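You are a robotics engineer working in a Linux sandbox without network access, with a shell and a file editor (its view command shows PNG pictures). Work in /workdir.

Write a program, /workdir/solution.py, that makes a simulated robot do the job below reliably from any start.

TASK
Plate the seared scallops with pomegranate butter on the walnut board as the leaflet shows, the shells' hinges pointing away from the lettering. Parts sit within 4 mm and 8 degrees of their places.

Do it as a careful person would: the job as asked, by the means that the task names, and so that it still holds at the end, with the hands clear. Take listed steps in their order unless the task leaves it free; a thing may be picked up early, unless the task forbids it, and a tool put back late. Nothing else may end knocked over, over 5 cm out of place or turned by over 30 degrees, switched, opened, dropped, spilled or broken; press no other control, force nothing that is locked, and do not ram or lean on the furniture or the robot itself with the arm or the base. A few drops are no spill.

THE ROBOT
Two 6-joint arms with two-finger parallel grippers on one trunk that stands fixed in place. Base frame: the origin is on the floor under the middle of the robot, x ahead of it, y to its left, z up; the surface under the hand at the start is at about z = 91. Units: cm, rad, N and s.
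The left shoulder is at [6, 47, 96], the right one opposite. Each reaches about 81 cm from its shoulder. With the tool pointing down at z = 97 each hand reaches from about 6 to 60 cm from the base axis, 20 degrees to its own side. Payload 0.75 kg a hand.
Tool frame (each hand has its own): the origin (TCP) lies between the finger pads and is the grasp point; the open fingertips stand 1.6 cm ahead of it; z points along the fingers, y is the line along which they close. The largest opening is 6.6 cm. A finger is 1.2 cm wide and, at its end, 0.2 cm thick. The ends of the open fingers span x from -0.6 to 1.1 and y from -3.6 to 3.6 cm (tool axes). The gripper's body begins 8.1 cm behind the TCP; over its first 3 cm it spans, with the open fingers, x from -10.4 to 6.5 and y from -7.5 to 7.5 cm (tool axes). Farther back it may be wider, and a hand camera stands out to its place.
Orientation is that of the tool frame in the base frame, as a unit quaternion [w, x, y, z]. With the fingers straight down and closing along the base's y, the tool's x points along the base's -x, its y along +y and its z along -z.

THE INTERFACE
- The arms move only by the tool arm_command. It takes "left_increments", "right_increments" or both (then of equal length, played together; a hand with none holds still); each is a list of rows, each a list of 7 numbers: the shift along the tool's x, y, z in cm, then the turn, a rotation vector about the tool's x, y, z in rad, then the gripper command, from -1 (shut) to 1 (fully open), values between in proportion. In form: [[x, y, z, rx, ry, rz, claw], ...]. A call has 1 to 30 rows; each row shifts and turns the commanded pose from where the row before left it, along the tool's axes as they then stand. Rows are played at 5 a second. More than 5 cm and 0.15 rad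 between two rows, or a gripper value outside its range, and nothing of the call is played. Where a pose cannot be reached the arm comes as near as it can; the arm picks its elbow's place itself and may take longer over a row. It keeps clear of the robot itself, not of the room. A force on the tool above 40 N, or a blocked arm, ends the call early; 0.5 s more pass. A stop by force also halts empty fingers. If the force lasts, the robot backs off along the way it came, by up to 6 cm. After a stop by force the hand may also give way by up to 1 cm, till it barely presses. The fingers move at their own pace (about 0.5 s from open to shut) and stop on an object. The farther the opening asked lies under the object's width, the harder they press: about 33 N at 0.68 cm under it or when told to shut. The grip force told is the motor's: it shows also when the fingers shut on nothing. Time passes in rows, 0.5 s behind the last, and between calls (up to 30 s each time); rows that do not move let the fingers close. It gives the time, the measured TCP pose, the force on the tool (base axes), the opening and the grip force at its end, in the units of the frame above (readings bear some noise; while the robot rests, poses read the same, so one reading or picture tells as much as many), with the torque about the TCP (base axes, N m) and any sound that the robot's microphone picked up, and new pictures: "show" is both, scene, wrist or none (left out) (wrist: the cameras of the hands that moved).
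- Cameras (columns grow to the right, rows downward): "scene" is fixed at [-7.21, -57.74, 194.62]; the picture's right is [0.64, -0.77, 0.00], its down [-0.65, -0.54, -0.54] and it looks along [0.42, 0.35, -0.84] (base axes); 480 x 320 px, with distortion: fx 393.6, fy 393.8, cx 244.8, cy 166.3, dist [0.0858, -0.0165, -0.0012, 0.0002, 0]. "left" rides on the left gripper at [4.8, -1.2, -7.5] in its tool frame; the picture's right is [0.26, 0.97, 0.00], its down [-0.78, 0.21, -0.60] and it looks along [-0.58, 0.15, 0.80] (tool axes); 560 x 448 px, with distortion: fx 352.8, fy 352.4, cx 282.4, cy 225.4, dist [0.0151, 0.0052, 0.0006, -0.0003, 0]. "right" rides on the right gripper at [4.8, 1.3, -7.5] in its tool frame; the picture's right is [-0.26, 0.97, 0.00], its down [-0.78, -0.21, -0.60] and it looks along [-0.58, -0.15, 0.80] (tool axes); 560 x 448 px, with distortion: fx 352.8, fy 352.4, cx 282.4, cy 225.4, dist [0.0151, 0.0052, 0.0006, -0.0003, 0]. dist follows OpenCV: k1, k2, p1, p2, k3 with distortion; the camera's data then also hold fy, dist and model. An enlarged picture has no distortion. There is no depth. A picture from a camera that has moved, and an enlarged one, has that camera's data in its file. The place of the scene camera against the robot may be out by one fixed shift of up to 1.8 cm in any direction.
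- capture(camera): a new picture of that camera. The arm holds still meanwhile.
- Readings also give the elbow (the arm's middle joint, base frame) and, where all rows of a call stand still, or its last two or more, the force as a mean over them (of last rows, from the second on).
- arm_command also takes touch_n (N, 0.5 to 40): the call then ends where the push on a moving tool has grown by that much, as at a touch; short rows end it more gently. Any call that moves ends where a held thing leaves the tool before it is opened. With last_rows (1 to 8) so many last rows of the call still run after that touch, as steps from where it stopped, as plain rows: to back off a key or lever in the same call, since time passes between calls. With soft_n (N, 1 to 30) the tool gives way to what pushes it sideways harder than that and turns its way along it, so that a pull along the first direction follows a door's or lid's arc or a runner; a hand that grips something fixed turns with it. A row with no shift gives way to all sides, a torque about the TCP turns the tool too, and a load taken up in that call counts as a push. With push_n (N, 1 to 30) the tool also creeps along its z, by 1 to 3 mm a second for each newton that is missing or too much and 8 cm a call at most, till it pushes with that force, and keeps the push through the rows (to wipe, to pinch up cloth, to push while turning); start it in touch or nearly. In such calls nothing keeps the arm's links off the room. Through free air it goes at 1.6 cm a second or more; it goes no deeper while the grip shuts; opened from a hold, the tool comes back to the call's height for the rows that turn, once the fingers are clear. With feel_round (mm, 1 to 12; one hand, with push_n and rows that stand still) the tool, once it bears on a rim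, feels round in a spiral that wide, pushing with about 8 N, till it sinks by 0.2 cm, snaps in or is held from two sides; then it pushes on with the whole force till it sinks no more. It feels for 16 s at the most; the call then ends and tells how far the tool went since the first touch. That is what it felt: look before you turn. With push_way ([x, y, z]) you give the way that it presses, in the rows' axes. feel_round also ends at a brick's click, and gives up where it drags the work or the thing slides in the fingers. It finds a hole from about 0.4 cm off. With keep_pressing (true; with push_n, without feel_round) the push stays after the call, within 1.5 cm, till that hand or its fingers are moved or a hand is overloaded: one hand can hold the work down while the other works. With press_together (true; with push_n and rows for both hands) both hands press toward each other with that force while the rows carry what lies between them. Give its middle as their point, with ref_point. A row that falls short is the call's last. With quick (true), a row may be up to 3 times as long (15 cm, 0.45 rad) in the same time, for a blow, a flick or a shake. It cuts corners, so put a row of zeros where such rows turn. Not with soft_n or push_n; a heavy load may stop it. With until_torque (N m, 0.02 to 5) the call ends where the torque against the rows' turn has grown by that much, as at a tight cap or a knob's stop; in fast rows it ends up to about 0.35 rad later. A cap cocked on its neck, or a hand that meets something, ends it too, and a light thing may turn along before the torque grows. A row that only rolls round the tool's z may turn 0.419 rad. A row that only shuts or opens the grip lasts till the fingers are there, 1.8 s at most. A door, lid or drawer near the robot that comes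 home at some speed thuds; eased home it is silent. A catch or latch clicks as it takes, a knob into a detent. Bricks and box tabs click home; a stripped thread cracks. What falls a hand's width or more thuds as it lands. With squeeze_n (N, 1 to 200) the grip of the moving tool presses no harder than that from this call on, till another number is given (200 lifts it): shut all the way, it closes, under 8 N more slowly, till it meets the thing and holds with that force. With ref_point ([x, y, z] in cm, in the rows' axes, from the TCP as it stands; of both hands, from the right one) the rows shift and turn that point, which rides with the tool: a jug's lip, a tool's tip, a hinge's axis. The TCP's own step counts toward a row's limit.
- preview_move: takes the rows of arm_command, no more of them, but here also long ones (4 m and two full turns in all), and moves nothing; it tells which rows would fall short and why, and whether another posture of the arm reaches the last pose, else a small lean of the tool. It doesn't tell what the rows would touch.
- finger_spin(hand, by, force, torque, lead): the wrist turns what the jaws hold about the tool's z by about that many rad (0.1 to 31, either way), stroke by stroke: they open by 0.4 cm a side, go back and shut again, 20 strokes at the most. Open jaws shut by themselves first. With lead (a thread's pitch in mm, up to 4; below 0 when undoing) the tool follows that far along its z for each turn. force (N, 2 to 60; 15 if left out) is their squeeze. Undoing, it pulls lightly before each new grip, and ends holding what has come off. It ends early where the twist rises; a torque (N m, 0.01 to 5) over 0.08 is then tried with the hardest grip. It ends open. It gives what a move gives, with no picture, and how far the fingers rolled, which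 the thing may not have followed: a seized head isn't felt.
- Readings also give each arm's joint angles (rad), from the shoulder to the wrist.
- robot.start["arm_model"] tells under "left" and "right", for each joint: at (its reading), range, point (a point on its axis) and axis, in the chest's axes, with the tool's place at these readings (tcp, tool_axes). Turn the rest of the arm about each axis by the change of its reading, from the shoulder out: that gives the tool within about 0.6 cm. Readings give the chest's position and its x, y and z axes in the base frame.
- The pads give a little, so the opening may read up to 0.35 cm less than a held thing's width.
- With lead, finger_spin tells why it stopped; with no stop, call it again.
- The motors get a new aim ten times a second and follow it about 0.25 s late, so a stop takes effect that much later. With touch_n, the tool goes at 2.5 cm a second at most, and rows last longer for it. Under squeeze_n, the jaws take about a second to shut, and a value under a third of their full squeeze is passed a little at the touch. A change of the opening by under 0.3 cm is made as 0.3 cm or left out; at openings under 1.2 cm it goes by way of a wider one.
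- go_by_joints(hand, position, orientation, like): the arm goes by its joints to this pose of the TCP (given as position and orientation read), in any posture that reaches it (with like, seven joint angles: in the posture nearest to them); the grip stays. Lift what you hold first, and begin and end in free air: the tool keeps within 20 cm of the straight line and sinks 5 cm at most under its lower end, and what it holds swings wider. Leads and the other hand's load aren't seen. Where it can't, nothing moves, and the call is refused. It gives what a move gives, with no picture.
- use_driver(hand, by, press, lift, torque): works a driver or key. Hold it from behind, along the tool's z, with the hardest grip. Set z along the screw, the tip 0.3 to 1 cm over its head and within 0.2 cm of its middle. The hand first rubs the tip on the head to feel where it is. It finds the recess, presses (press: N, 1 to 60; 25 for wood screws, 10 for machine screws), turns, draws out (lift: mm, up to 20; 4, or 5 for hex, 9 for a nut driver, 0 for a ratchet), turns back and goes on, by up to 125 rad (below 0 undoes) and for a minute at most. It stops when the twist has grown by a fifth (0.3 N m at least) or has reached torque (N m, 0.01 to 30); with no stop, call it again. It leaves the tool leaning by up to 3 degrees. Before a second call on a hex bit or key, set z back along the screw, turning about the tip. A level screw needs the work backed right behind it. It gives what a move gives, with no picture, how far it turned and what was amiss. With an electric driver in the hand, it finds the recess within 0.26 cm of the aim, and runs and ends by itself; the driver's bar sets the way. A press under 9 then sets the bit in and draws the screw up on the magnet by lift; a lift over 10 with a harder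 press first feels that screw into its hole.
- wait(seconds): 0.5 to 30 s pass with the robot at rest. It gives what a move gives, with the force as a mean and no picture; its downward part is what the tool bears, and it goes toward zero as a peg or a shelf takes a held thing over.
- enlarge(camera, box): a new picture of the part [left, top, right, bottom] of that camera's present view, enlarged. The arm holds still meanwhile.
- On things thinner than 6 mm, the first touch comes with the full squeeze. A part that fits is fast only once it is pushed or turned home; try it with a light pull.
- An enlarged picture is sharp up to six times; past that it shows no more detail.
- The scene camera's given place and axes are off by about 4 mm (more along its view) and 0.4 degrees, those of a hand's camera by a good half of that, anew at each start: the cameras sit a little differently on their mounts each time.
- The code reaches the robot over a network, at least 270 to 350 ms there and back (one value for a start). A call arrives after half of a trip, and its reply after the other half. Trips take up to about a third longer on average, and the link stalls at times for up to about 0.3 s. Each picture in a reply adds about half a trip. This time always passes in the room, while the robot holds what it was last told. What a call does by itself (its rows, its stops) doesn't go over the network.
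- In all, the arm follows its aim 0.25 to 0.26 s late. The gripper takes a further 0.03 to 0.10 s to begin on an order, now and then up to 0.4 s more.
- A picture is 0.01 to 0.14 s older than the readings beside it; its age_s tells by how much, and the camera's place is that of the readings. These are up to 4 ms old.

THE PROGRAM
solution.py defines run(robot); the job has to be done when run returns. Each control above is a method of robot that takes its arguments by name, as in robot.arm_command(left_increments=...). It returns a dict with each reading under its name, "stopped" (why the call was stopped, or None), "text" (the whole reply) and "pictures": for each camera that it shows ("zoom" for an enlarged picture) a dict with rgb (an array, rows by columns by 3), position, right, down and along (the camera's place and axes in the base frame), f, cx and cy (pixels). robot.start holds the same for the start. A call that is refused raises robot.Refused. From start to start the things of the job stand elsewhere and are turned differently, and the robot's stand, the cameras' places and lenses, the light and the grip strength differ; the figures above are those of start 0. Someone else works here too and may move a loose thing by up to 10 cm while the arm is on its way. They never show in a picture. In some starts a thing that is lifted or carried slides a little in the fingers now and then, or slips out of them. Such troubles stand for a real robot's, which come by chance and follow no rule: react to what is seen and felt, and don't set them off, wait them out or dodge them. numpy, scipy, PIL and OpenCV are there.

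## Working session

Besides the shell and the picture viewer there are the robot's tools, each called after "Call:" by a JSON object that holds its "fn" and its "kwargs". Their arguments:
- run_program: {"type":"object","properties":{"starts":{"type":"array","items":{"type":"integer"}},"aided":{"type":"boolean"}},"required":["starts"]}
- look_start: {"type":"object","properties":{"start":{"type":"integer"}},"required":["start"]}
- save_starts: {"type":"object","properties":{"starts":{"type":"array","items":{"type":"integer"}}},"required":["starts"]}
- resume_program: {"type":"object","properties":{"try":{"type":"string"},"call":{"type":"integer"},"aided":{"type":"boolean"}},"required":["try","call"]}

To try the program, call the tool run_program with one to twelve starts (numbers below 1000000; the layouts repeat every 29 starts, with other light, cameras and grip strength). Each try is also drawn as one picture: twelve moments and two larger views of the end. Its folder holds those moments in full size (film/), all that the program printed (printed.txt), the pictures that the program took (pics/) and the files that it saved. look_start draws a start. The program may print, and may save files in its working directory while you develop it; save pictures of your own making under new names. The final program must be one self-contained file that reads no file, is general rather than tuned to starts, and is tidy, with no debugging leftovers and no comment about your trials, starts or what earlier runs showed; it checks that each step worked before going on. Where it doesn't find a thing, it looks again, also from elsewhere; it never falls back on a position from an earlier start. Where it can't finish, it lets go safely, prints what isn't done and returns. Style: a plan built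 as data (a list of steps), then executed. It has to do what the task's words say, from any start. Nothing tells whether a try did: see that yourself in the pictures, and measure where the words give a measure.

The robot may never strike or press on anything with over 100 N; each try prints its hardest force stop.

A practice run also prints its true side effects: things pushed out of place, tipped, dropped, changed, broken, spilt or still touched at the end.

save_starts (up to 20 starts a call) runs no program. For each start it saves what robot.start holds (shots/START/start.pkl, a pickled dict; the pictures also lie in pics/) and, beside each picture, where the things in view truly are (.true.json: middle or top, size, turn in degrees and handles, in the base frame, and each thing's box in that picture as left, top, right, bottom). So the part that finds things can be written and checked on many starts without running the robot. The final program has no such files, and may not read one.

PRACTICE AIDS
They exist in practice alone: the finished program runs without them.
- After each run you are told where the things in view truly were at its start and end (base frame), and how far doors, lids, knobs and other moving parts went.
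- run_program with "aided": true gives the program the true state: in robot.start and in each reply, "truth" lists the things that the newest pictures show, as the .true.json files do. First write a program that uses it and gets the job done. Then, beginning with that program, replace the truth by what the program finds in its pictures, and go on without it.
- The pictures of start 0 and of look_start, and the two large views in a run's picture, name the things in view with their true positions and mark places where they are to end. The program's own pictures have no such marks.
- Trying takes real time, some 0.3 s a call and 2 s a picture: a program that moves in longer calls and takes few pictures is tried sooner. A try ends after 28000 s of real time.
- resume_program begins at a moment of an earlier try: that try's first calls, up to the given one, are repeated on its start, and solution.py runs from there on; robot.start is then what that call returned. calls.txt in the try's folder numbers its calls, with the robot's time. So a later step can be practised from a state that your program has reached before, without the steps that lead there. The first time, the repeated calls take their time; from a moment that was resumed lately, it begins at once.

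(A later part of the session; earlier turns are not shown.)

```bash
cd /workdir; cat src/35_things.py src/40_finding.py
```

```text
# ---------------------------------------------------------------- what the things look like

def above(x, level, softness):
    return np.clip((x - level) / softness + 0.5, 0, 1)


def white(view):
    red, blue, light = view.tints()
    return above(-red, 0.08, 0.08) * above(blue, 0.08, 0.1) * above(light, 0.15, 0.3)


def pink(view):
    red, blue, light = view.tints()
    return above(red + 0.65 * blue, 0.11, 0.1) * above(blue, 0.285, 0.07)


def butter(view):
    return pink(view) * above(view.tints()[2], -0.35, 0.3)


def jelly(view):
    red, blue, light = view.tints()
    return above(red + 0.65 * blue, 0.22, 0.1) * above(blue, 0.18, 0.1) * above(-light, 0.1, 0.3)


def seared(view):
    red, blue, light = view.tints()
    return above(red + 0.35 * blue, 0.24, 0.12) * above(-blue, -0.24, 0.08)


def yellow(view):
    red, blue, light = view.tints()
    return above(-red - 0.65 * blue, 0.12, 0.1)


def lemony(view):
    return np.maximum(yellow(view), 0.7 * above(view.rgb[..., 1].astype(np.float32), 245, 15))


def wood(view):
    red, blue, light = view.tints()
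    return above(red + 0.65 * blue, 0.06, 0.06) * above(-red - 0.65 * blue, -0.22, 0.06) * above(-blue, -0.26, 0.06)


def grey(view):
    red, blue, light = view.tints()
    return above(-red, 0.1, 0.08) * above(blue, 0.16, 0.1)


def slaty(view):
    return grey(view) * above(-view.tints()[2], -0.15, 0.2)


def steely(view):
    return np.maximum(grey(view), seared(view))


def paper(view):
    red, blue, light = view.tints()
    return above(-red, 0.06, 0.06) * above(light, -0.7, 0.2)


def granite(view):
    """Tan and speckled."""
    red, blue, light = view.tints()
    speckle = cv2.blur(np.abs(cv2.GaussianBlur(light, (0, 0), 0.8) - cv2.GaussianBlur(light, (0, 0), 2.5)), (7, 7))
    return above(speckle, 0.012, 0.012) * above(-np.abs(red + 0.65 * blue), -0.08, 0.06) * above(light, -0.8, 0.3)


def blue_level(view):
    return np.sqrt(view.rgb[..., 2] / np.float32(255)) * 2.5


def green_level(view):
    return np.sqrt(view.rgb[..., 1] / np.float32(255)) * 2.5


def pink_levels(view):
    """Three ways in which butter stands out: pale, unlike green, and bluer than brown."""
    red, green, blue = np.moveaxis(cv2.GaussianBlur(view.rgb.astype(np.float32), (0, 0), 0.7), -1, 0)
    total = red + green + blue + 40
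    return np.dstack([np.sqrt(np.maximum(red + 0.7 * blue - 0.7 * green, 1) / 255) * 2.5,
                      2.5 * (red + blue - 2 * green) / total, 4 * (blue - green) / total])


def crust_level(view):
    """Dark and red, with the highlights filled in."""
    red, green, _ = np.moveaxis(cv2.GaussianBlur(view.rgb.astype(np.float32), (0, 0), 0.8), -1, 0)
    return cv2.morphologyEx(1.5 * (red - green) / (red + 12) - 0.6 * blue_level(view), cv2.MORPH_CLOSE,
                            cv2.getStructuringElement(cv2.MORPH_ELLIPSE, (9, 9)))


def level(corners, z):
    corners = np.asarray(corners, float)
    return np.c_[corners, np.full(len(corners), float(z))]


def rectangle(length, width, z=0.0):
    return level([(a * length / 2, b * width / 2) for a, b in ((1, 1), (-1, 1), (-1, -1), (1, -1))], z)


def turned(*profile):
    """Points on a round body, from (radius, height) pairs."""
    return np.concatenate([ring(radius, z) for radius, z in profile])


def box(x, y, z):
    return np.array(list(itertools.product(x, y, z)), float)


def block(length, width, height):
    return box((-length / 2, length / 2), (-width / 2, width / 2), (0, height))


@dataclass
class Edge:
    """The outline of convex points: its kind's signal falls (way 1), rises (-1) or changes (0) across it going outward."""
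    points: np.ndarray
    way: int = 1
    skirt: float = 0.0     # a side this deep hangs from the outline and blurs it where it faces the camera
    lowest: float = -1.0   # the outline is lost in shadow below this height


@dataclass(eq=False)
class Kind:
    """A sort of thing. Its origin is the middle of its underside."""
    name: str
    solids: list           # convex sets of points
    face: list             # polygons of the face that shows from above
    colour: callable       # how much each pixel looks like that face
    signal: callable = None
    edges: list = ()
    turns: tuple = (0,)    # yaws in degrees that are tried in a search
    marks: list = ()       # further (weight, polygon) in which its colour counts for or against it
    foot: float = 0.0      # how far over the counter it usually stands

    def __post_init__(self):
        points = np.concatenate(self.solids)
        self.height, self.radius = points[:, 2].max(), np.linalg.norm(points[:, :2], axis=1).max()
        self.round = len(self.turns) == 1


SHELL_RIM = np.array([(3.65 * np.cos(a), 3.65 * np.sin(a)) for a in np.radians(np.arange(-90, 16, 7.5))]
                     + [(3.18, 1.48), (2.54, 2.07), (1.5, 2.95)])
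SHELL_RIM = np.concatenate([SHELL_RIM, SHELL_RIM[:0:-1] * [-1, 1]])
HINGE = np.array([(1.49, 2.95), (1.86, 4.22), (-1.86, 4.22), (-1.49, 2.95)])
RECESSES = {"shell 1": (-14.31, 0.58, 1.73), "shell 2": (-5.59, 0.58, 1.73), "shell 3": (3.13, 0.58, 1.73),
            "jelly cup": (10.63, 2.21, 2.14), "lemon half": (15.62, -2.19, 1.73)}
SEATS = {site: (u, v, 1.4) for site, (u, v, _) in RECESSES.items()}
SHELL_SITES = ("shell 1", "shell 2", "shell 3")
LETTERING = rectangle(23.5, 0.6, 2.0) + [-5.6, -4.5, 0]
ALONG = tuple(side + turn for side in (-90, 90) for turn in np.arange(-15, 15.1, 1.5))

SHELL = Kind("shell", [np.r_[level(SHELL_RIM, 2.4), level(SHELL_RIM, 2.05), ring(1.6, 0)],
                       np.r_[level(HINGE, 2.4), level(HINGE, 2.05)]],
             [level(SHELL_RIM, 2.35), level(HINGE, 2.35)], white, blue_level,
             [Edge(level(SHELL_RIM, 2.33), skirt=0.4), Edge(level(HINGE, 2.4), skirt=0.35)],
             turns=tuple(range(0, 360, 10)))
SCALLOP_BODY = turned((1.6, 0), (1.8, 0.5), (1.88, 1.3), (1.9, 2.0), (1.86, 2.35), (1.7, 2.55), (1.2, 2.6))
SCALLOP = Kind("scallop", [SCALLOP_BODY], [ring(1.75, 2.4)], seared, crust_level,
               [Edge(SCALLOP_BODY, lowest=0.9)], foot=0.4)
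PAT_BODY = turned((1.16, 0), (1.16, 1.2))
PAT = Kind("butter pat", [PAT_BODY], [ring(1.15, 1.1)], butter, pink_levels,
           [Edge(ring(1.14, 1.17), skirt=0.05), Edge(PAT_BODY)], foot=0.3)
CUP = Kind("jelly cup", [turned((2.0, 0), (2.2, 3.7))], [ring(1.6, 3.1)], jelly, green_level,
           [Edge(ring(2.2, 3.7), skirt=0.05), Edge(ring(1.93, 3.7), way=-1)])
LEMON = Kind("lemon half", [turned((0.9, 0), (1.6, 0.7), (2.15, 1.7), (2.35, 2.7), (2.33, 3.0))],
             [ring(2.3, 2.95)], lemony, green_level, [Edge(ring(2.33, 3.0), skirt=0.05)])
BOARD = Kind("board", [block(38, 11.5, 2)], [rectangle(38, 11.5, 2)], wood, green_level,
             [Edge(rectangle(37.94, 11.44, 2), way=0, skirt=0.1)]
             + [Edge(ring(r, 1.89) + [u, v, 0], way=-1) for u, v, r in RECESSES.values()],
             turns=ALONG, marks=[(-1.0, LETTERING), (1.0, LETTERING + [0, 1.2, 0])])
TRAY = Kind("tray", [block(23, 8, 0.9)], [rectangle(23, 8, 0.8)], steely, turns=ALONG[:len(ALONG) // 2])
SLATE = Kind("slate", [block(17, 6, 0.7)], [rectangle(17, 6, 0.7)], slaty, turns=ALONG[:len(ALONG) // 2])
# The leaflet's origin is its near left corner; its panel leans back from the near edge.
LEAFLET = Kind("leaflet", [box((0, 0.7), (0, -42), (0, 30.6)) @ rot_y(np.radians(30)).T, box((0, 19.3), (0, -42), (0, 0.2))],
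               [level([(0, 0), (19.3, 0), (19.3, -20), (0, -20)], 0.1)], paper, turns=tuple(range(-12, 13, 2)),
               marks=[(1.0, level([(3, -3), (17, -3), (17, -15), (3, -15)], 0))]
               + [(0.6 * d, level([(0, 0), (0, -10), (d, -10), (d, -d), (17, -d), (17, 0)], 0)) for d in (1, -1)])
# The rail's origin lies on its foot, abreast of the leaflet's left edge. Its further solids leave room to
# what stands behind it: the jug, the bread box and the back row.
RAIL = Kind("rail", [box((x, 100), (-150, y), (0, height))
                     for x, y, height in ((0, 150, 8), (2.5, 12, 15), (5.8, 55, 19.5), (15, 150, 30))],
            [np.linspace((0, -10, 0), (0, 110, 0), 30)], None, green_level,
            [Edge(level([(0, -10), (100, -10), (100, 130), (0, 130)], 0), way=-1)], turns=ALONG)
KINDS = (RAIL, LEAFLET, BOARD, TRAY, SLATE, SHELL, SCALLOP, PAT, CUP, LEMON)


@dataclass(eq=False)
class Thing:
    kind: Kind
    pose: np.ndarray
    role: str = None       # the place in the plan that it fills

    def solids(self, T=None):
        return [apply(self.pose if T is None else T, solid) for solid in self.kind.solids]


# ---------------------------------------------------------------- finding and measuring

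STANDING = np.array([1.0, 1.0, 0.02, 0.002, 0.002, 0.3])
LOOSE = np.array([1.0, 1.0, 0.5, 0.3, 0.3, 0.3])


@dataclass
class Fit:
    pose: np.ndarray
    share: float = 0.0     # how much of the outline in sight was found where the pose has it
    count: int = 0         # how many points of it were in sight


def outline_points(view, edge, T):
    """Points of an edge that make its outline in a view, and the outline's normals there."""
    seen = apply(inv(view.camera) @ T, edge.points)
    if seen[:, 2].max() < 2:
        return np.zeros((0, 3)), np.zeros((0, 2))
    if np.ptp(edge.points[:, 2]) > 0:
        corners = edge.points[cv2.convexHull(view.pixels(seen).astype(np.float32), returnPoints=False).ravel()]
    else:
        corners = edge.points
    corners = np.r_[corners, corners[:1]]
    run = np.r_[0, np.cumsum(np.linalg.norm(np.diff(corners, axis=0), axis=1))]
    at = np.arange(0.1, run[-1], 0.22 if run[-1] < 40 else 0.5)
    before, points, after = (np.stack([np.interp((at + d) % run[-1], run, c) for c in corners.T], 1) for d in (-0.05, 0, 0.05))
    uv = [view.project(apply(T, p)) for p in (before, points, after, points + 0.05 * (points - corners.mean(0)))]
    normals = (uv[2] - uv[0])[:, ::-1] * [1, -1]
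    normals *= (np.sign((normals * (uv[3] - uv[1])).sum(1)) / (np.linalg.norm(normals, axis=1) + 1e-9))[:, None]
    keep = (points[:, 2] > edge.lowest) & (apply(inv(view.camera) @ T, points)[:, 2] > 2)
    return points[keep], normals[keep]


def trace(view, signal, clear, edge, siblings, T, reach):
    """Seek an edge across its outline within a reach; gives its points, where they were found, normals, weights."""
    points, normals = outline_points(view, edge, T)
    world = apply(T, points)
    uv = view.project(world)
    distance = np.linalg.norm(world - view.camera[:3, 3], axis=1)
    keep = view.shows(uv, clear) & view.shows(uv + 3 * normals, clear) & view.shows(uv - 3 * normals, clear)
    keep &= view.camera[2, 3] - world[:, 2] > np.where(distance < 16, 0.1, 0.35) * distance
    if siblings:
        keep &= ~view.shows(uv + 3 * normals, view.covered([apply(T, other.points) for other in siblings]))
    if not keep.any():
        return None
    points, normals, world, uv, distance = points[keep], normals[keep], world[keep], uv[keep], distance[keep]
    span = max(2.0, reach * view.K[0, 0] / np.median(distance))
    steps = np.arange(-span - 3, span + 3.1, 0.5)
    lines = uv[:, None] + steps[:, None] * normals[:, None]
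    fall = -gaussian_filter1d(np.atleast_3d(sample(signal, lines)), 2.0 + span / 10, axis=1, order=1) * (5 + span / 4)
    fall = (fall * edge.way if edge.way else np.abs(fall)).max(2) * view.shows(lines, clear)
    best = np.argmax(fall[:, 1:-1] * np.exp(-0.5 * (steps[1:-1] / span) ** 2), 1) + 1
    left, peak, right = (fall[np.arange(len(best)), best + k] for k in (-1, 0, 1))
    offset = steps[best] + 0.5 * np.clip(0.5 * (left - right) / np.minimum(left - 2 * peak + right, -1e-6), -1, 1)
    skirt = np.maximum(((view.project(world - edge.skirt * T[:3, 2]) - uv) * normals).sum(1), 0)
    noise = 0.6 + skirt + 0.015 * view.K[0, 0] / distance
    return points, uv + (offset - skirt / 2)[:, None] * normals, normals, np.clip(peak / 0.12 - 0.3, 0, 1) / noise


def measure(kind, guess, views, spread=STANDING, others=(), reaches=(0.6, 0.3, 0.15, 0.1)):
    """Fit a kind's outline to pictures, starting from a guess of its pose that may be off by the spread."""
    middle = apply(guess, [0, 0, kind.height / 2])
    sights = []
    for view in views:
        if not view.shows(view.project(apply(guess, np.concatenate(kind.face)))).any():
            continue
        clear = view.free & ~view.covered([s for thing in others if hides(thing, view, middle, kind) for s in thing.solids()], 3)
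        sights.append((view, kind.signal(view), clear))
    starts = [np.zeros(6)]
    if kind is PAT and spread[3] > 0.2:
        starts += [np.r_[0, 0, 0.15, 0.45 * axis] for axis in ring(1, 0, 6)]
    return max((fit_outline(kind, guess, sights, start, spread, reaches) for start in starts), key=lambda fit: fit.share)


def fit_outline(kind, guess, sights, values, spread, reaches):
    middle = apply(guess, [0, 0, kind.height / 2])

    def posed(values):
        return pose(middle + values[:3], rot(values[3:5] @ np.eye(3)[:2]) @ rot_z(values[5])) @ pose(-middle) @ guess

    fit = Fit(guess)
    for reach in reaches:
        traces = []
        for view, signal, clear in sights:
            found = [trace(view, signal, clear, edge,
                           [e for e in kind.edges if e is not edge] if kind is SHELL else [], posed(values), reach)
                     for edge in kind.edges]
            if any(found):
                traces.append((view, *map(np.concatenate, zip(*filter(None, found)))))
        if not traces:
            return Fit(guess)
        weights = np.concatenate([t[-1] for t in traces])

        def gaps(values):
            T = posed(values)
            return np.concatenate([((view.project(apply(T, points)) - found) * normals).sum(1)
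                                   for view, points, found, normals, _ in traces])

        width = max(1.0, 12 * reach)
        values, _ = gauss_newton(lambda v: 0.5 * gaps(v) * weights, values, spread * np.r_[[1] * 5, 1e-3 if kind.round else 1],
                                     [width / 2, width / 3, width / 4])
        close = (weights > 0.05) & (np.abs(gaps(values)) * weights.clip(0.4) < 1.3)
        fit = Fit(posed(values), close.mean(), len(close))
        fit.traces, fit.close = traces, close
    return fit


def at_rest(kind, T):
    """A measured pose, made level unless the thing plainly leans on something."""
    if tilt_of(T) > np.radians(12 if kind in (PAT, SCALLOP) else 4):
        return T
    return flat(*apply(T, [0, 0, kind.height * 0.8]) - UP * kind.height * 0.8, yaw_of(T))


def likeness(kind, T, view, others=()):
    """How much of the face of a kind at a pose has its colour, as far as it is in sight."""
    middle = apply(T, [0, 0, kind.height / 2])
    face = view.covered([apply(T, polygon) for polygon in kind.face]) & view.free
    face &= ~view.covered([solid for thing in others if hides(thing, view, middle, kind) for solid in thing.solids()], 3)
    return kind.colour(view)[face].mean() if face.sum() > 200 else np.nan


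def hides(thing, view, point, kind):
    """Whether a thing may stand between a camera and a thing of some kind at a point."""
    top = thing.pose[2, 3] + thing.kind.height
    if thing.kind is RAIL or (top < point[2] + kind.height / 4 and kind is not RAIL):
        return False
    if thing.kind is SHELL and np.linalg.norm(thing.pose[:2, 3] - point[:2]) < 2:
        return False
    if kind in (BOARD, RAIL) or top > point[2] + kind.height / 2 + 0.5:
        return True
    return np.linalg.norm(thing.pose[:2, 3] - view.camera[:2, 3]) < np.linalg.norm(point[:2] - view.camera[:2, 3])


class Map:
    """A level grid over the counter."""

    def __init__(self, x=(15, 70), y=(-50, 80), step=0.2):
        self.step, self.grid = step, level_grid(x, y, TABLE, step)
        self.shape = self.grid.shape[:2]

    def survey(self, views, colour, z, blockers=()):
        """The mean of a colour over the views at a height, and how well each cell is seen."""
        total, seen = np.zeros(self.shape, np.float32), np.zeros(self.shape, np.float32)
        corner = np.r_[self.grid[0, 0, :2], z]
        for view in views:
            drop = view.camera[2, 3] - z
            steep = drop ** 2 / (((self.grid[..., :2] - view.camera[:2, 3]) ** 2).sum(-1) + drop ** 2)
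            clear = view.free & ~view.covered([solid for thing in blockers for solid in thing.solids()], 2)
            weight = view.from_above(clear.astype(np.float32), corner, self.step, self.shape) * np.clip(steep - 0.2, 0, 0.4)
            total += weight * view.from_above(cv2.blur(colour(view), (3, 3)), corner, self.step, self.shape)
            seen += weight
        return total / (seen + 1e-3), np.minimum(seen / 0.1, 1)

    def stencil(self, polygons, yaw):
        half = int(np.ceil((np.linalg.norm(np.concatenate(polygons)[:, :2], axis=1).max() + 2) / self.step))
        mask = np.zeros((2 * half + 1,) * 2, np.uint8)
        cells = [(polygon @ rot_z(yaw).T)[:, 1::-1] / self.step + half for polygon in polygons]
        return cv2.fillPoly(mask, [np.round(c * 16).astype(np.int32) for c in cells], 1, shift=4)

    def spot(self, kind, views, z, allowed, blockers=(), count=8):
        """The likeliest poses, as (score, pose), of a kind that stands at a height."""
        look, seen = self.survey(views, kind.colour, z + kind.face[0][0, 2], blockers)
        best, yaws = np.full(self.shape, -1.0), np.zeros(self.shape)

        disc = cv2.getStructuringElement(cv2.MORPH_ELLIPSE, (2 * round(1.0 / self.step) + 1,) * 2)

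        before_rail = seen * (self.grid[..., 0] < self.grid[allowed][:, 0].max() - 2)

        def mean(mask, unseen, seen=seen):
            mask = mask.astype(np.float32) / mask.sum()
            weighed, weight = (cv2.filter2D(m, -1, mask, borderType=cv2.BORDER_CONSTANT) for m in (look * seen, seen))
            return (weighed + 0.08 * unseen) / (weight + 0.08)

        for yaw in np.radians(kind.turns):
            inside = self.stencil(kind.face, yaw)
            score = (mean(inside, 0.0) + mean(inside - cv2.erode(inside, disc), 0.0)) / 2
            score -= mean(cv2.dilate(inside, disc) - inside, 0.3, before_rail if kind is BOARD else seen)
            for weight, polygon in kind.marks:
                score += weight * mean(self.stencil([polygon], yaw), 0.3)
            yaws[score > best] = yaw
            best = np.maximum(best, score)
        best[~allowed] = -1
        found = []
        for _ in range(count):
            cell = np.unravel_index(best.argmax(), self.shape)
            if best[cell] < 0.1:
                break
            found.append((best[cell], flat(*self.grid[cell][:2], z, yaws[cell])))
            best[np.linalg.norm(self.grid - self.grid[cell], axis=-1) < min(kind.radius * 1.3, 5)] = -1
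        return found

    def inside(self, thing, margin=0.0):
        mask = np.zeros(self.shape, np.uint8)
        for solid in thing.solids():
            hull = cv2.convexHull(np.round((solid[:, 1::-1] - self.grid[0, 0, 1::-1]) / self.step).astype(np.int32))
            cv2.fillConvexPoly(mask, hull, 1)
            if margin:
                cv2.polylines(mask, [hull], True, 1, 2 * round(margin / self.step))
        return mask > 0

    def counter_edges(self, views):
        """Where the counter begins, and where the rail stands on it."""
        look, seen = self.survey(views, granite, TABLE)
        rows = (look * seen).sum(1) / (seen.sum(1) + 20)
        fall = -gaussian_filter1d(rows, 2.0, order=1)
        depth = round(COUNTER_DEPTH / self.step)
        near = np.argmax(fall[depth:] - fall[:-depth])
        far = near + depth - 5 + np.argmax(fall[near + depth - 5:near + depth + 6])
        return self.grid[near, 0, 0], self.grid[far, 0, 0]


COUNTER_DEPTH = 29.0
```

```bash
cd /workdir; cat src/50_arm.py src/60_planning.py; cat dev/refit.py dev/cmp.py dev/trace.py dev/ed.py mk.sh
```

```text
# ---------------------------------------------------------------- one arm

SAG = np.radians([0, -0.62, -0.9, -0.5, 0.3, 0])
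FRICTION = np.radians([0.15, 0.7, 0.5, 0.15, 0.25, 0.25])
WAIST_ELBOW, SHOULDER_ONLY = np.array([[1, 0, 1, 0, 0, 0], [0, 1, 0, 0, 0, 0]])


class Arm:
    """Drives one arm by its joints, which sag and stick."""

    def __init__(self, robot, hand):
        self.robot, self.hand, self.reply = robot, hand, robot.start
        self.eye = Eye(hand, robot.start)
        self.opening = OPEN
        self.rebase()

    @property
    def q(self):
        return joints_for(self.hand, tool_pose(self.reply, self.hand))

    @property
    def tool(self):
        return self.eye.calibration.tool(self.q)

    @property
    def width(self):
        return self.reply[self.hand + "_width"]

    def rebase(self, lead=0.0):
        """Reckon the command anew from the readings."""
        self.command = self.q + SAG * weight_on(self.q) + lead

    def play(self, commands, **options):
        """Send joint commands, one for each row."""
        for i in range(0, len(commands), 30):
            rows = []
            for command in commands[i:i + 30]:
                step = inv(links(self.hand, self.command)[2]) @ links(self.hand, command)[2]
                rows.append([*step[:3, 3], *rotvec(step[:3, :3]), 2 * self.opening / OPEN - 1])
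                self.command = command
            self.reply = self.robot.arm_command(**{self.hand + "_increments": np.array(rows).tolist()}, **options)
            if self.reply["stopped"]:
                self.rebase()
                raise Trouble(f"the {self.hand} arm was stopped: {self.reply['stopped']}")

    def glide(self, *stops, speed=1.0, rows=1, rest=1):
        """Move the joint commands through the stops."""
        commands, last = [], self.command
        for stop in stops:
            A, B = links(self.hand, last)[2], links(self.hand, stop)[2]
            size = max(np.linalg.norm(B[:3, 3] - A[:3, 3]) / 2.5, np.abs(stop - last).max() / 0.06,
                       np.linalg.norm(rotvec(A[:3, :3].T @ B[:3, :3])) / 0.1)
            count = max(rows, int(np.ceil(size / speed)))
            commands += [last + (stop - last) * k / count for k in range(1, count + 1)]
            last = stop
        self.play(commands + [last] * rest)

    def travel(self, *stops, speed=1.0):
        """Go roughly through joint readings."""
        self.glide(*[q + SAG * weight_on(q) for q in stops], speed=speed)

    def make_up(self, T, point, q):
        """Joints that put a point of the tool where pose T has it, with the waist and the elbow left as in q."""
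        free = np.eye(6)[[1, 3, 4, 5]]

        def miss(change):
            tool = self.eye.calibration.tool(q + change @ free)
            return np.r_[50 * (apply(tool, point) - apply(T, point)), 60 * rotvec(tool[:3, :3] @ T[:3, :3].T)]

        return q + gauss_newton(miss, np.zeros(4), [0.1] * 4, [1e3] * 2)[0] @ free

    def landing(self, z, point):
        """The joints at which the shoulder alone has brought a point of the tool to a height."""
        q = self.q
        for _ in range(3):
            at = apply(self.eye.calibration.tool(q), point)
            q = q + SHOULDER_ONLY * (at[2] - z) / lever(self.hand, at)
        return q

    def miss(self, T, point):
        """How far from its place in pose T the shoulder alone would land a point of the tool."""
        place = apply(T, point)
        return np.linalg.norm(apply(self.eye.calibration.tool(self.landing(place[2], point)), point) - place)

    def close_in(self, T, point, height, within, stray=np.inf):
        """Bring a point of the tool down to a height over its place in pose T, and in line with that place.

        The shoulder sticks most, so it only ever goes down. The waist and the elbow are mended while they
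        stray by more than the given angle; after that the wrist makes up for what they miss.
        """
        for _ in range(6):
            goal = self.eye.calibration.joints(T)
            high = apply(self.tool, point)[2] - apply(T, point)[2] - height > 0.1
            if np.abs((goal - self.q) * WAIST_ELBOW).max() < stray:
                if not high and self.miss(T, point) < within:
                    break
                goal = self.make_up(T, point, goal + WAIST_ELBOW * (self.q - goal))
            change = goal - SHOULDER_ONLY * height / lever(self.hand, apply(T, point)) - self.q
            change[1] = max(change[1], 0) * high
            self.glide(self.command + change, rows=4)

    def sink(self, z, point):
        """Lower a point of the tool to a height by the shoulder, with no third try in case it has met something."""
        for slack in (0.05, 0.12):
            if apply(self.tool, point)[2] > z + slack:
                self.glide(self.command + self.landing(z, point) - self.q, rows=4)

    def lift(self, height):
        angle = height / lever(self.hand, self.tool[:3, 3])
        self.glide(self.command - SHOULDER_ONLY * (angle + 2 * FRICTION), rows=6, speed=0.5)

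    def slide(self, shift):
        """Shift the tool in a straight line, in short steps that each make up for the last."""
        start = self.tool
        path = [self.eye.calibration.joints(shifted(start, shift * k))
                for k in np.linspace(0, 1, int(np.linalg.norm(shift) / 0.7) + 2)[1:]]
        way = np.sign(path[-1] - self.q)
        self.glide(self.command + FRICTION * np.where(SHOULDER_ONLY, 0.8 * (way - 1), 0.6 * way))
        for q in path:
            self.glide(self.command + (q - self.q), rows=2, rest=0)

    def set_fingers(self, opening, force):
        self.opening = opening
        self.play([self.command] * 3, squeeze_n=force)

    def look(self):
        return View(self.eye, {**self.reply, "pictures": self.robot.capture(camera=self.hand)["pictures"]})


def lever(hand, point):
    return np.linalg.norm(point[:2] - SHOULDER[hand][:2])


# ---------------------------------------------------------------- keeping clear

def skin(corners, step):
    """Points about a step apart on the hull of some corners."""
    points = []
    for a, b, c in corners[ConvexHull(corners).simplices]:
        n = int(max(np.linalg.norm([a - b, b - c, c - a], axis=1)) / step) + 1
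        points += [(i * a + j * b + (n - i - j) * c) / n for i in range(n + 1) for j in range(n + 1 - i)]
    cells = np.unique(np.round(np.array(points) / step), axis=0, return_index=True)[1]
    return np.r_[corners, np.array(points)[cells]]


FINGER = np.r_[skin(BLADE, 0.45), skin(KNUCKLE, 1.5)]
BODY = np.concatenate([skin(corners, 1.5) for corners in (
    box((-3, 3), (-7.5, 7.5), (-11, -8.1)), box((-10.4, -3), (-4, 4), (-14, -8.1)),
    np.array([(x, y, z) for y in (-2.4, 2.4) for x, z in ((5.7, -6.8), (6.5, -8.1), (5, -10.5), (3, -8.1), (3, -10.5))]))])


def faces(points):
    planes = ConvexHull(points).equations
    return planes[np.unique(planes.round(2), axis=0, return_index=True)[1]]


class Room:
    """What the arms have to keep clear of."""

    def __init__(self):
        self.near, self.things = None, []
        self.hulls = {kind: [faces(solid[::3] if kind.round else solid) for solid in kind.solids] for kind in KINDS}

    def of(self, kind):
        return [thing for thing in self.things if thing.kind is kind]

    def others(self, *things):
        return [thing for thing in self.things if thing not in things]

    def on_top_of(self, thing):
        """What lies on a thing, from the top down."""
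        riders = [other for other in self.others(thing) if other.kind in (SHELL, SCALLOP, PAT, CUP, LEMON)
                  and other.pose[2, 3] > thing.pose[2, 3] + 0.8
                  and np.all(np.abs(apply(inv(thing.pose), other.pose[:3, 3])[:2]) < thing.kind.solids[0][:, :2].max(0))]
        return sorted(riders, key=lambda other: -other.pose[2, 3])

    def gap(self, points, margins, skip=()):
        """How much more than their margins the points keep from everything, up to 2 cm."""
        least = 2.0
        for thing in self.others(*skip):
            local = apply(inv(thing.pose), points)
            close = ((local[:, 2] < thing.kind.height + margins + least)
                     & (np.hypot(local[:, 0], local[:, 1]) < thing.kind.radius + margins + least))
            if close.any():
                for hull in self.hulls[thing.kind]:
                    gaps = (local[close] @ hull[:, :3].T + hull[:, 3]).max(1) - margins[close]
                    least = min(least, gaps.min() - (0.35 if thing.kind is RAIL else 0))
        return least

    def arm_gap(self, hand, tool, opening, skip=()):
        fingers = np.concatenate(both_fingers(FINGER, opening))
        elbow, wrist, _ = links(hand, joints_for(hand, tool))
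        limbs = np.r_[np.linspace(apply(tool, [0, 0, -13]), wrist, 4), np.linspace(wrist, elbow, 9)]
        points = np.r_[apply(tool, np.r_[fingers, BODY]), limbs]
        margins = np.r_[0.1 * (1.6 - fingers[:, 2]), np.full(len(BODY), 0.8), np.full(len(limbs), 5.5)]
        return self.gap(points, margins, skip)

    def travel_gap(self, hand, tool, opening, load=None):
        """Clearance of an arm on its way, with the points of what it carries in tool axes."""
        points = apply(tool, np.concatenate(both_fingers(BLADE, opening) + ([] if load is None else [load])))
        return min(self.arm_gap(hand, tool, opening), self.gap(points, np.zeros(len(points))), points[:, 2].min() - TABLE)


# ---------------------------------------------------------------- choosing grips

@dataclass
class Grip:
    """How a kind is taken."""
    width: float
    tips: float            # height of the fingertips over its underside
    force: float
    play: float = 1.2      # how much wider the fingers stand as they come down and as they let go

    @property
    def opening(self):
        return self.width + self.play


GRIPS = {SHELL: Grip(3.72, 1.25, 20), SCALLOP: Grip(3.85, 1.25, 3), PAT: Grip(2.35, 0.3, 2.5),
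         CUP: Grip(4.35, 2.2, 6, 1.4), LEMON: Grip(4.7, 1.7, 4, 1.4)}
TILTS = (-30, -15, 0, 12, 22, 30, 38, 45)
PAD = np.array([0.3, 0.0, 1.0])
TIP = np.array([0.36, 0.0, 1.6])
NARROW = 1.3
BOWL_FLOOR, BOWL_PLAY = 1.1, 0.6
WORKING_REACH = 58.6
RELAY_COST = 3.0


def grasp(kind, heading, tilt, inset=0.0):
    """The tool's pose in the frame of a thing. A shell is pinched at the ends of its hinge."""
    R = pointing(heading, tilt)
    over_tips = (R @ PAD)[2] - (BLADE @ R.T)[:, 2].min()
    spot = [0, 4.0 + 3.5e-4 * tilt ** 2 - inset if kind is SHELL else 0, GRIPS[kind].tips + over_tips + 0.4 * inset]
    return pose(spot - R @ PAD, R)


@dataclass
class Leg:
    """One carry by one hand."""
    hand: str
    held: np.ndarray       # the tool's pose in the frame of the thing
    goal: np.ndarray       # where the thing is set down, turned as suits the hand if it is round
    base: Thing            # what it is set down on, if not on the counter
    cost: float
    last: bool = True


class Planner:
    """Chooses the hand and the grip for a carry, and a place to pass a thing on where one carry won't do."""

    def __init__(self, room, eyes):
        self.room, self.eyes = room, eyes

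    def effort(self, hand, tool, opening, skip):
        """How awkward it is to stand at a pose; infinite where it can't be done."""
        q = self.eyes[hand].calibration.joints(tool)
        ideal = links(hand, q)
        span = np.linalg.norm(ideal[1] - SHOULDER[hand])
        if not (reachable(hand, ideal[2], WORKING_REACH) and np.hypot(*(ideal[1] - SHOULDER[hand])[:2]) > 17):
            return np.inf
        gap = min(self.room.arm_gap(hand, tool, opening, skip),
                  self.room.arm_gap(hand, links(hand, joints_for(hand, tool) - SHOULDER_ONLY * 0.12)[2], opening, skip))
        if gap < -0.25:
            return np.inf
        return (12 * max(0.45 - gap, 0) + 0.3 * (2 - gap) + 0.35 * max(span - 55, 0) + 3 * max(q[4] - 1.9, 0)
                + 0.15 * q[5] ** 2 + 0.5 * q[3] ** 2)

    def stances(self, hand, kind, T, skip):
        """For each grip that is the same to the thing, the easiest way to stand at it: (effort, heading)."""
        if kind.round:
            options = {tilt: [(heading, tilt, 0.0) for heading in range(0, 360, 9)] for tilt in TILTS}
        else:
            ways = [(heading, tilt, 0.0) for heading in (90, 270) for tilt in TILTS]
            options = {way: [way] for way in ways + [(90, tilt, inset) for tilt in (22, 30) for inset in (0.3,)]}
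        best = {key: min((self.effort(hand, T @ grasp(kind, *way), GRIPS[kind].opening, skip), way) for way in ways)
                for key, ways in options.items()}
        return {key: found for key, found in best.items() if found[0] < np.inf}

    def both_hands(self, kind, T, skip):
        return {(hand, key): found for hand in HANDS for key, found in self.stances(hand, kind, T, skip).items()}

    @staticmethod
    def join(kind, takes, puts, goal, base):
        legs = []
        for hand, key in takes.keys() & puts.keys():
            (effort, way), (more, other_way) = takes[hand, key], puts[hand, key]
            legs.append(Leg(hand, grasp(kind, *way), goal @ pose(rotation=rot_z(np.radians(other_way[0] - way[0]))), base,
                            effort + more + ((way[1] - 5) / 28) ** 2 + 6 * way[2]))
        return min(legs, key=lambda leg: (leg.cost, leg.hand), default=None)

    def free_places(self, thing):
        """Level places for passing a thing on, well apart from everything else."""
        room, places = self.room, []
        floors = [(np.array([x, y, TABLE]), None) for x in room.near + thing.kind.radius + np.arange(1, COUNTER_DEPTH - 8, 2)
                  for y in np.arange(-30, 60, 2.0)]
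        if thing.kind is PAT:
            floors = [(apply(slate.pose, [u, 0, SLATE.height]), slate) for slate in room.of(SLATE)
                      for u in np.arange(-6, 6.1, 2)] + floors
        if thing.kind is SHELL:
            floors = [(apply(board.pose, SEATS[site]), board) for board in room.of(BOARD) for site in SHELL_SITES] + floors
        for point, floor in floors:
            outline = point + turned((thing.kind.radius, 0.3), (0.0, 0.3))[::4]
            if room.gap(outline, np.zeros(len(outline)), (thing, floor)) > 1.0:
                if all(np.linalg.norm(point - other) > 3.5 for other, _ in places):
                    places.append((point, floor))
        return places

    def takes(self, thing):
        bowls = [shell for shell in self.room.of(SHELL) if thing.kind is SCALLOP and apart(shell.pose, thing.pose) < 1]
        return self.both_hands(thing.kind, thing.pose, (thing, *bowls))

    def hemmed_in(self, thing):
        return (thing.kind is SHELL and thing.pose[2, 3] < TABLE + 0.8
                and all(effort > 2 for effort, _ in self.takes(thing).values()))

    def route(self, thing, goal, base):
        """The first leg of the easiest way to bring a thing to its goal on a base."""
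        kind, takes = thing.kind, self.takes(thing)
        puts = self.both_hands(kind, goal, (thing, base if base.kind is SHELL else None))
        best = self.join(kind, takes, puts, goal, base)
        least = best.cost if best else np.inf
        if takes and puts and least > RELAY_COST + 3:
            middle = np.mean([SHOULDER[min(ways, key=ways.get)[0]] for ways in (takes, puts)] + [goal[:3, 3]], 0)
            for point, floor in sorted(self.free_places(thing), key=lambda place: np.linalg.norm(place[0] - middle))[:14]:
                for yaw in (0,) if kind.round else np.radians(np.arange(0, 360, 20)):
                    place = flat(*point, yaw)
                    there = self.both_hands(kind, place, (thing,))
                    first, second = self.join(kind, takes, there, place, floor), self.join(kind, there, puts, goal, base)
                    if first and second and first.cost + second.cost + RELAY_COST < least:
                        best, least = first, first.cost + second.cost + RELAY_COST
                        best.last = False
        if best is None:
            raise Trouble(f"no hand can {'set down' if takes else 'take'} the {kind.name}")
        return best

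    def aside(self, thing):
        """A leg that brings a round thing out of the way."""
        takes = self.takes(thing)
        for point, floor in sorted(self.free_places(thing), key=lambda place: np.linalg.norm(place[0] - thing.pose[:3, 3])):
            leg = self.join(thing.kind, takes, self.both_hands(thing.kind, flat(*point), (thing,)), flat(*point), floor)
            if leg:
                return leg
        raise Trouble(f"there is no room to set the {thing.kind.name} aside")

    def drag(self, shell):
        """A hand, a pose with its fingertips in the bowl, and a shift that draws a hemmed-in shell into the open."""
        room, rim = self.room, apply(shell.pose, np.concatenate(SHELL.solids))
        options = []
        for angle, length in itertools.product(np.radians(np.arange(0, 360, 20)), (2, 3, 4, 5.5)):
            way = np.array([np.cos(angle), np.sin(angle), 0])
            gaps = [room.gap(rim + way * d, np.zeros(len(rim)), (shell,)) for d in np.linspace(0, length, 5)]
            end = shifted(shell.pose, way * length)
            if min(gaps) > min(gaps[0], 0.6) - 0.1 and gaps[-1] > 0.6 and end[0, 3] > room.near + 5:
                takes = self.both_hands(SHELL, end, (shell,))
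                options += [(np.mean(sorted([e for e, _ in takes.values()] + [6] * 5)[:5]) + 0.1 * length, length, tuple(way))]
        for _, length, way in sorted(options):
            shift = np.array(way) * (length + BOWL_PLAY)
            stances = []
            for hand, heading, tilt in itertools.product(HANDS, range(0, 360, 20), (0, 12, 22, 30)):
                R = pointing(heading, tilt)
                T = pose(apply(shell.pose, [0, 0, BOWL_FLOOR + 0.05]) - R @ TIP, R)
                effort = sum(self.effort(hand, shifted(T, k * shift), NARROW, (shell,)) for k in (0, 1))
                stances.append((effort + (tilt / 28) ** 2, hand, heading, tilt, T))
            effort, hand, _, _, T = min(stances, key=lambda stance: stance[0])
            if effort < np.inf:
                return hand, T, shift
        raise Trouble("a shell is hemmed in")
import sys; sys.path.insert(0,'/workdir/dev')
from data import *
class Rec:
    def __init__(s,S,run):
        s.S=S; s.L=pickle.load(open(run+'/log.pkl','rb')); s.F={f['n']:f for f in pickle.load(open(run+'/fits.pkl','rb'))}; s.kinds={k.name:k for k in S.KINDS}
    def view(s,call,hand,eye):
        S=s.S; r=dict(s.L[call][2]); p=dict(r['pictures'][hand]); p['rgb']=cv2.imdecode(np.frombuffer(p['png'],np.uint8),1)
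        j=call
        while hand+'_width' not in s.L[j][2] or s.L[j][0]=='capture': j-=1
        e=S.Eye.__new__(S.Eye); e.hand=hand; e.mount,e.seat,v,e.counter=eye; e.calibration=S.Calibration(hand,v)
        return S.View(e,{**s.L[j][2],'pictures':{hand:p}})
    def args(s,n):
        f=s.F[n]; return s.kinds[f['kind']],f['guess'],[s.view(c,h,f['eyes'][h]) for c,h in f['views']],f['spread'],[s.S.Thing(s.kinds[k],T) for k,T in f['others']],*f['rest']
    def truth(s,n):
        out=[]
        for c,h in s.F[n]['views']: out+=s.L[c][2].get('truth',[])
        return out
from refit import *
S=lib('10_','20_','35_','40_')
for run in sys.argv[2:]:
  R=Rec(S,run)
  for n,f in R.F.items():
    if f['kind'] not in sys.argv[1].split(','): continue
    a=R.args(n); fit=S.measure(*a); k=a[0]; top=[0,0,k.height*0.5]
    print(n,f['who'],f['kind'],'d old',((S.apply(f['pose'],top)-S.apply(a[1],top))*10).round(1),'new',((S.apply(fit.pose,top)-S.apply(a[1],top))*10).round(1),'tilt %.1f %.1f'%tuple(np.degrees([S.tilt_of(f['pose']),S.tilt_of(fit.pose)])),'share %.2f n %d'%(fit.share,fit.count))


# ---- development tracing (not part of the final program)
np.set_printoptions(precision=2, suppress=True, linewidth=200)
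import os as _os
_os.makedirs('fits', exist_ok=True)
_SUM = []; _print = print
def print(*a, **k):
    if a and isinstance(a[0], str) and a[0].startswith(('Trying', 'Stopping', 'Not done')): _SUM.append('[%d] ' % DEV.n + a[0])
    _print(*a, **k)
def note(*a): print('[%d]' % DEV.n, *[np.round(x, 1) if isinstance(x, np.ndarray) else x for x in a], flush=True)
_measure = measure; _nfit = [0]; _FITS = []
def measure(kind, guess, views, *a, **k):
    import sys
    f = _measure(kind, guess, views, *a, **k); _nfit[0] += 1; who = sys._getframe(1).f_code.co_name
    if who in ('confirm', '<genexpr>', '<listcomp>'): who = sys._getframe(2).f_code.co_name
    d = (apply(f.pose, [0, 0, 0]) - guess[:3, 3]) * 10; r = np.degrees(rotvec(f.pose[:3, :3] @ guess[:3, :3].T))
    lk = likeness(kind, f.pose, views[0], a[1] if len(a) > 1 else ()) if 0 < len(views) < 5 else -1
    print('    fit%d %s %s at %s d %s r %s tilt %.1f share %.2f n %d like %.2f' % (_nfit[0], who, kind.name, f.pose[:3, 3], d.round(1), r.round(1), np.degrees(tilt_of(f.pose)), f.share, f.count, lk))
    _FITS.append(dict(n=_nfit[0], who=who, kind=kind.name, guess=guess, pose=f.pose, views=[(v.call, v.hand) for v in views], spread=a[0], others=[(t.kind.name, t.pose) for t in a[1]], rest=a[2:],
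                      eyes={v.hand: (v.eye.mount, v.eye.seat, v.eye.calibration.values, v.eye.counter) for v in views}))
    _pickle.dump(_FITS, open('fits.pkl', 'wb'))
    if len(views) < 5:
        i = 0; tr = {id(t[0]): t for t in getattr(f, 'traces', [])}
        for j, v in enumerate(views):
            im = v.rgb[..., ::-1].copy()
            if id(v) in tr:
                _, p, fo, _, w = tr[id(v)]
                for a_, b_, g in zip(v.project(apply(f.pose, p)), fo, f.close[i:i + len(p)]):
                    cv2.circle(im, tuple(b_.round().astype(int)), 1, (0, 255, 0) if g else (0, 0, 255), -1); cv2.circle(im, tuple(a_.round().astype(int)), 0, (255, 0, 0))
                i += len(p)
            cv2.imwrite('fits/%03d_%d_%s.jpg' % (_nfit[0], j, who), im)
    return f
def _traced(cls, name, before=None, after=None):
    f = getattr(cls, name)
    def g(s, *a, **k):
        if before: before(s, *a, **k)
        r = f(s, *a, **k)
        if after: after(s, r, *a, **k)
        return r
    setattr(cls, name, g)
_traced(Arm, 'look', None, lambda s, r: setattr(r, 'call', DEV.n))
def _desc(hand, T): return 'at %s span %d h %d t %d' % (T[:3, 3].round(1), np.linalg.norm(T[:3, 3] - 20 * T[:3, 2] - SHOULDER[hand]), np.degrees(np.arctan2(-T[1, 0], -T[0, 0])), np.degrees(np.arcsin(-T[2, 0])))
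_traced(Cook, 'carry', lambda s, t, l: note('carry', t.kind.name, l.hand, 'cost %.1f' % l.cost, 'last' if l.last else 'RELAY', _desc(l.hand, t.pose @ l.held), '->', _desc(l.hand, l.goal @ l.held)))
_traced(Cook, 'draw_out', lambda s, t: note('draw out', t.pose[:3, 3]))
_traced(Cook, 'find_again', lambda s, t: note('find again', t.kind.name), None)
_traced(Arm, 'set_fingers', None, lambda s, r, o, f: note('fingers', round(o, 2), '->', s.width, s.reply[s.hand + '_grasp_force']) if o == 0 else None)
_LAST = {}
_traced(Arm, 'close_in', None, lambda s, r, T, p, *a: _LAST.update(T=T, miss=s.miss(T, p), h=apply(s.tool, p)[2] - apply(T, p)[2]))
_traced(Arm, 'sink', None, lambda s, r, z, p: note('  sink: miss before %.1f at height %.1f; err' % (_LAST['miss'] * 10, _LAST['h'] * 10), (apply(s.tool, p) - apply(_LAST['T'], p)) * 10))


def _truth():
    for n, k, r in DEV.log[::-1]:
        if 'truth' in r and r.get('pictures'): return r['truth']
    return []
_NAMES = {'walnut serving board': 'board', 'shell dish': 'shell', 'seared king scallop': 'scallop', 'pomegranate butter pat': 'pat', 'pomegranate jelly cup': 'cup', 'lemon half': 'lemon'}
def _report(T, near=None):
    b = [t for t in T if t['name'] == 'walnut serving board']
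    if not b: return
    B = flat(*b[0]['centre'][:2], 91, np.radians(b[0]['yaw']))
    for t in T:
        if t['name'] in _NAMES and t is not b[0]:
            p = apply(inv(B), t['centre'])
            if t['name'] == 'shell dish': p = p - 0.29 * rot_z(np.radians(t['yaw'] - b[0]['yaw']))[:, 1]
            site = min(RECESSES, key=lambda s: np.hypot(*(p[:2] - RECESSES[s][:2]))); d = p[:2] - RECESSES[site][:2]
            if np.hypot(*d) < 3 and near in (None, site):
                print('  TRUE', site, _NAMES[t['name']], 'off mm', (d * 10).round(1), 'foot/top', np.array(t['foot_top_z']) - 91, 'yaw', t['yaw'] - b[0]['yaw'], 'tilt', t['tilt'])
def _insp(s, r, top):
    for step in PLAN:
        for t in s.room.of(step.kind):
            o = inv(s.goal(step)) @ t.pose
            if apart(t.pose, top.pose) < 2 and np.linalg.norm(o[:2, 3]) < 2:
                note('seen', step.site, t.kind.name, o[:3, 3] * 10, 'tilt %.1f' % np.degrees(tilt_of(o)), '' if t.kind.round else 'yaw %.1f' % np.degrees(yaw_of(o)))
                if t is top: site = step.site; _report(_truth(), site)
_traced(Cook, 'inspect', None, _insp)
_traced(Cook, 'review', lambda s: note('REVIEW'))
_traced(Cook, 'tour', lambda s: note('TOUR'))
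_traced(Cook, 'size_up', None, lambda s, r, t: note('sized up', t.kind.name, t.pose[:3, 3], 'tilt %.1f yaw %.1f' % tuple(np.degrees([tilt_of(t.pose), yaw_of(t.pose)]))))
_run0 = run
def run(robot):
    _run0(robot); print('=== END')
    print(*[l for l in _SUM], sep='\n'); T = robot.capture(camera='scene').get('truth')
    if T: _report(T)

def sub(f,a,b,c=1):
    f='/workdir/'+f; s=open(f).read(); assert a in s,(f,a); open(f,'w').write(s.replace(a,b,c))
def between(f,a,b,new):
    f='/workdir/'+f; s=open(f).read(); i=s.index(a); j=s.index(b,i) if b else len(s); open(f,'w').write(s[:i]+new+s[j:])
G,V,C,T,F,A,P,K=['src/'+x+'.py' for x in ('10_geometry','20_views','30_calibrate','35_things','40_finding','50_arm','60_planning','70_cook')]
#!/bin/sh
# mk.sh [extra dev files]: build solution.py for a development run
cd /workdir; cat src/*.py "$@" dev/logger.py > solution.py; python3 -m py_compile solution.py
```

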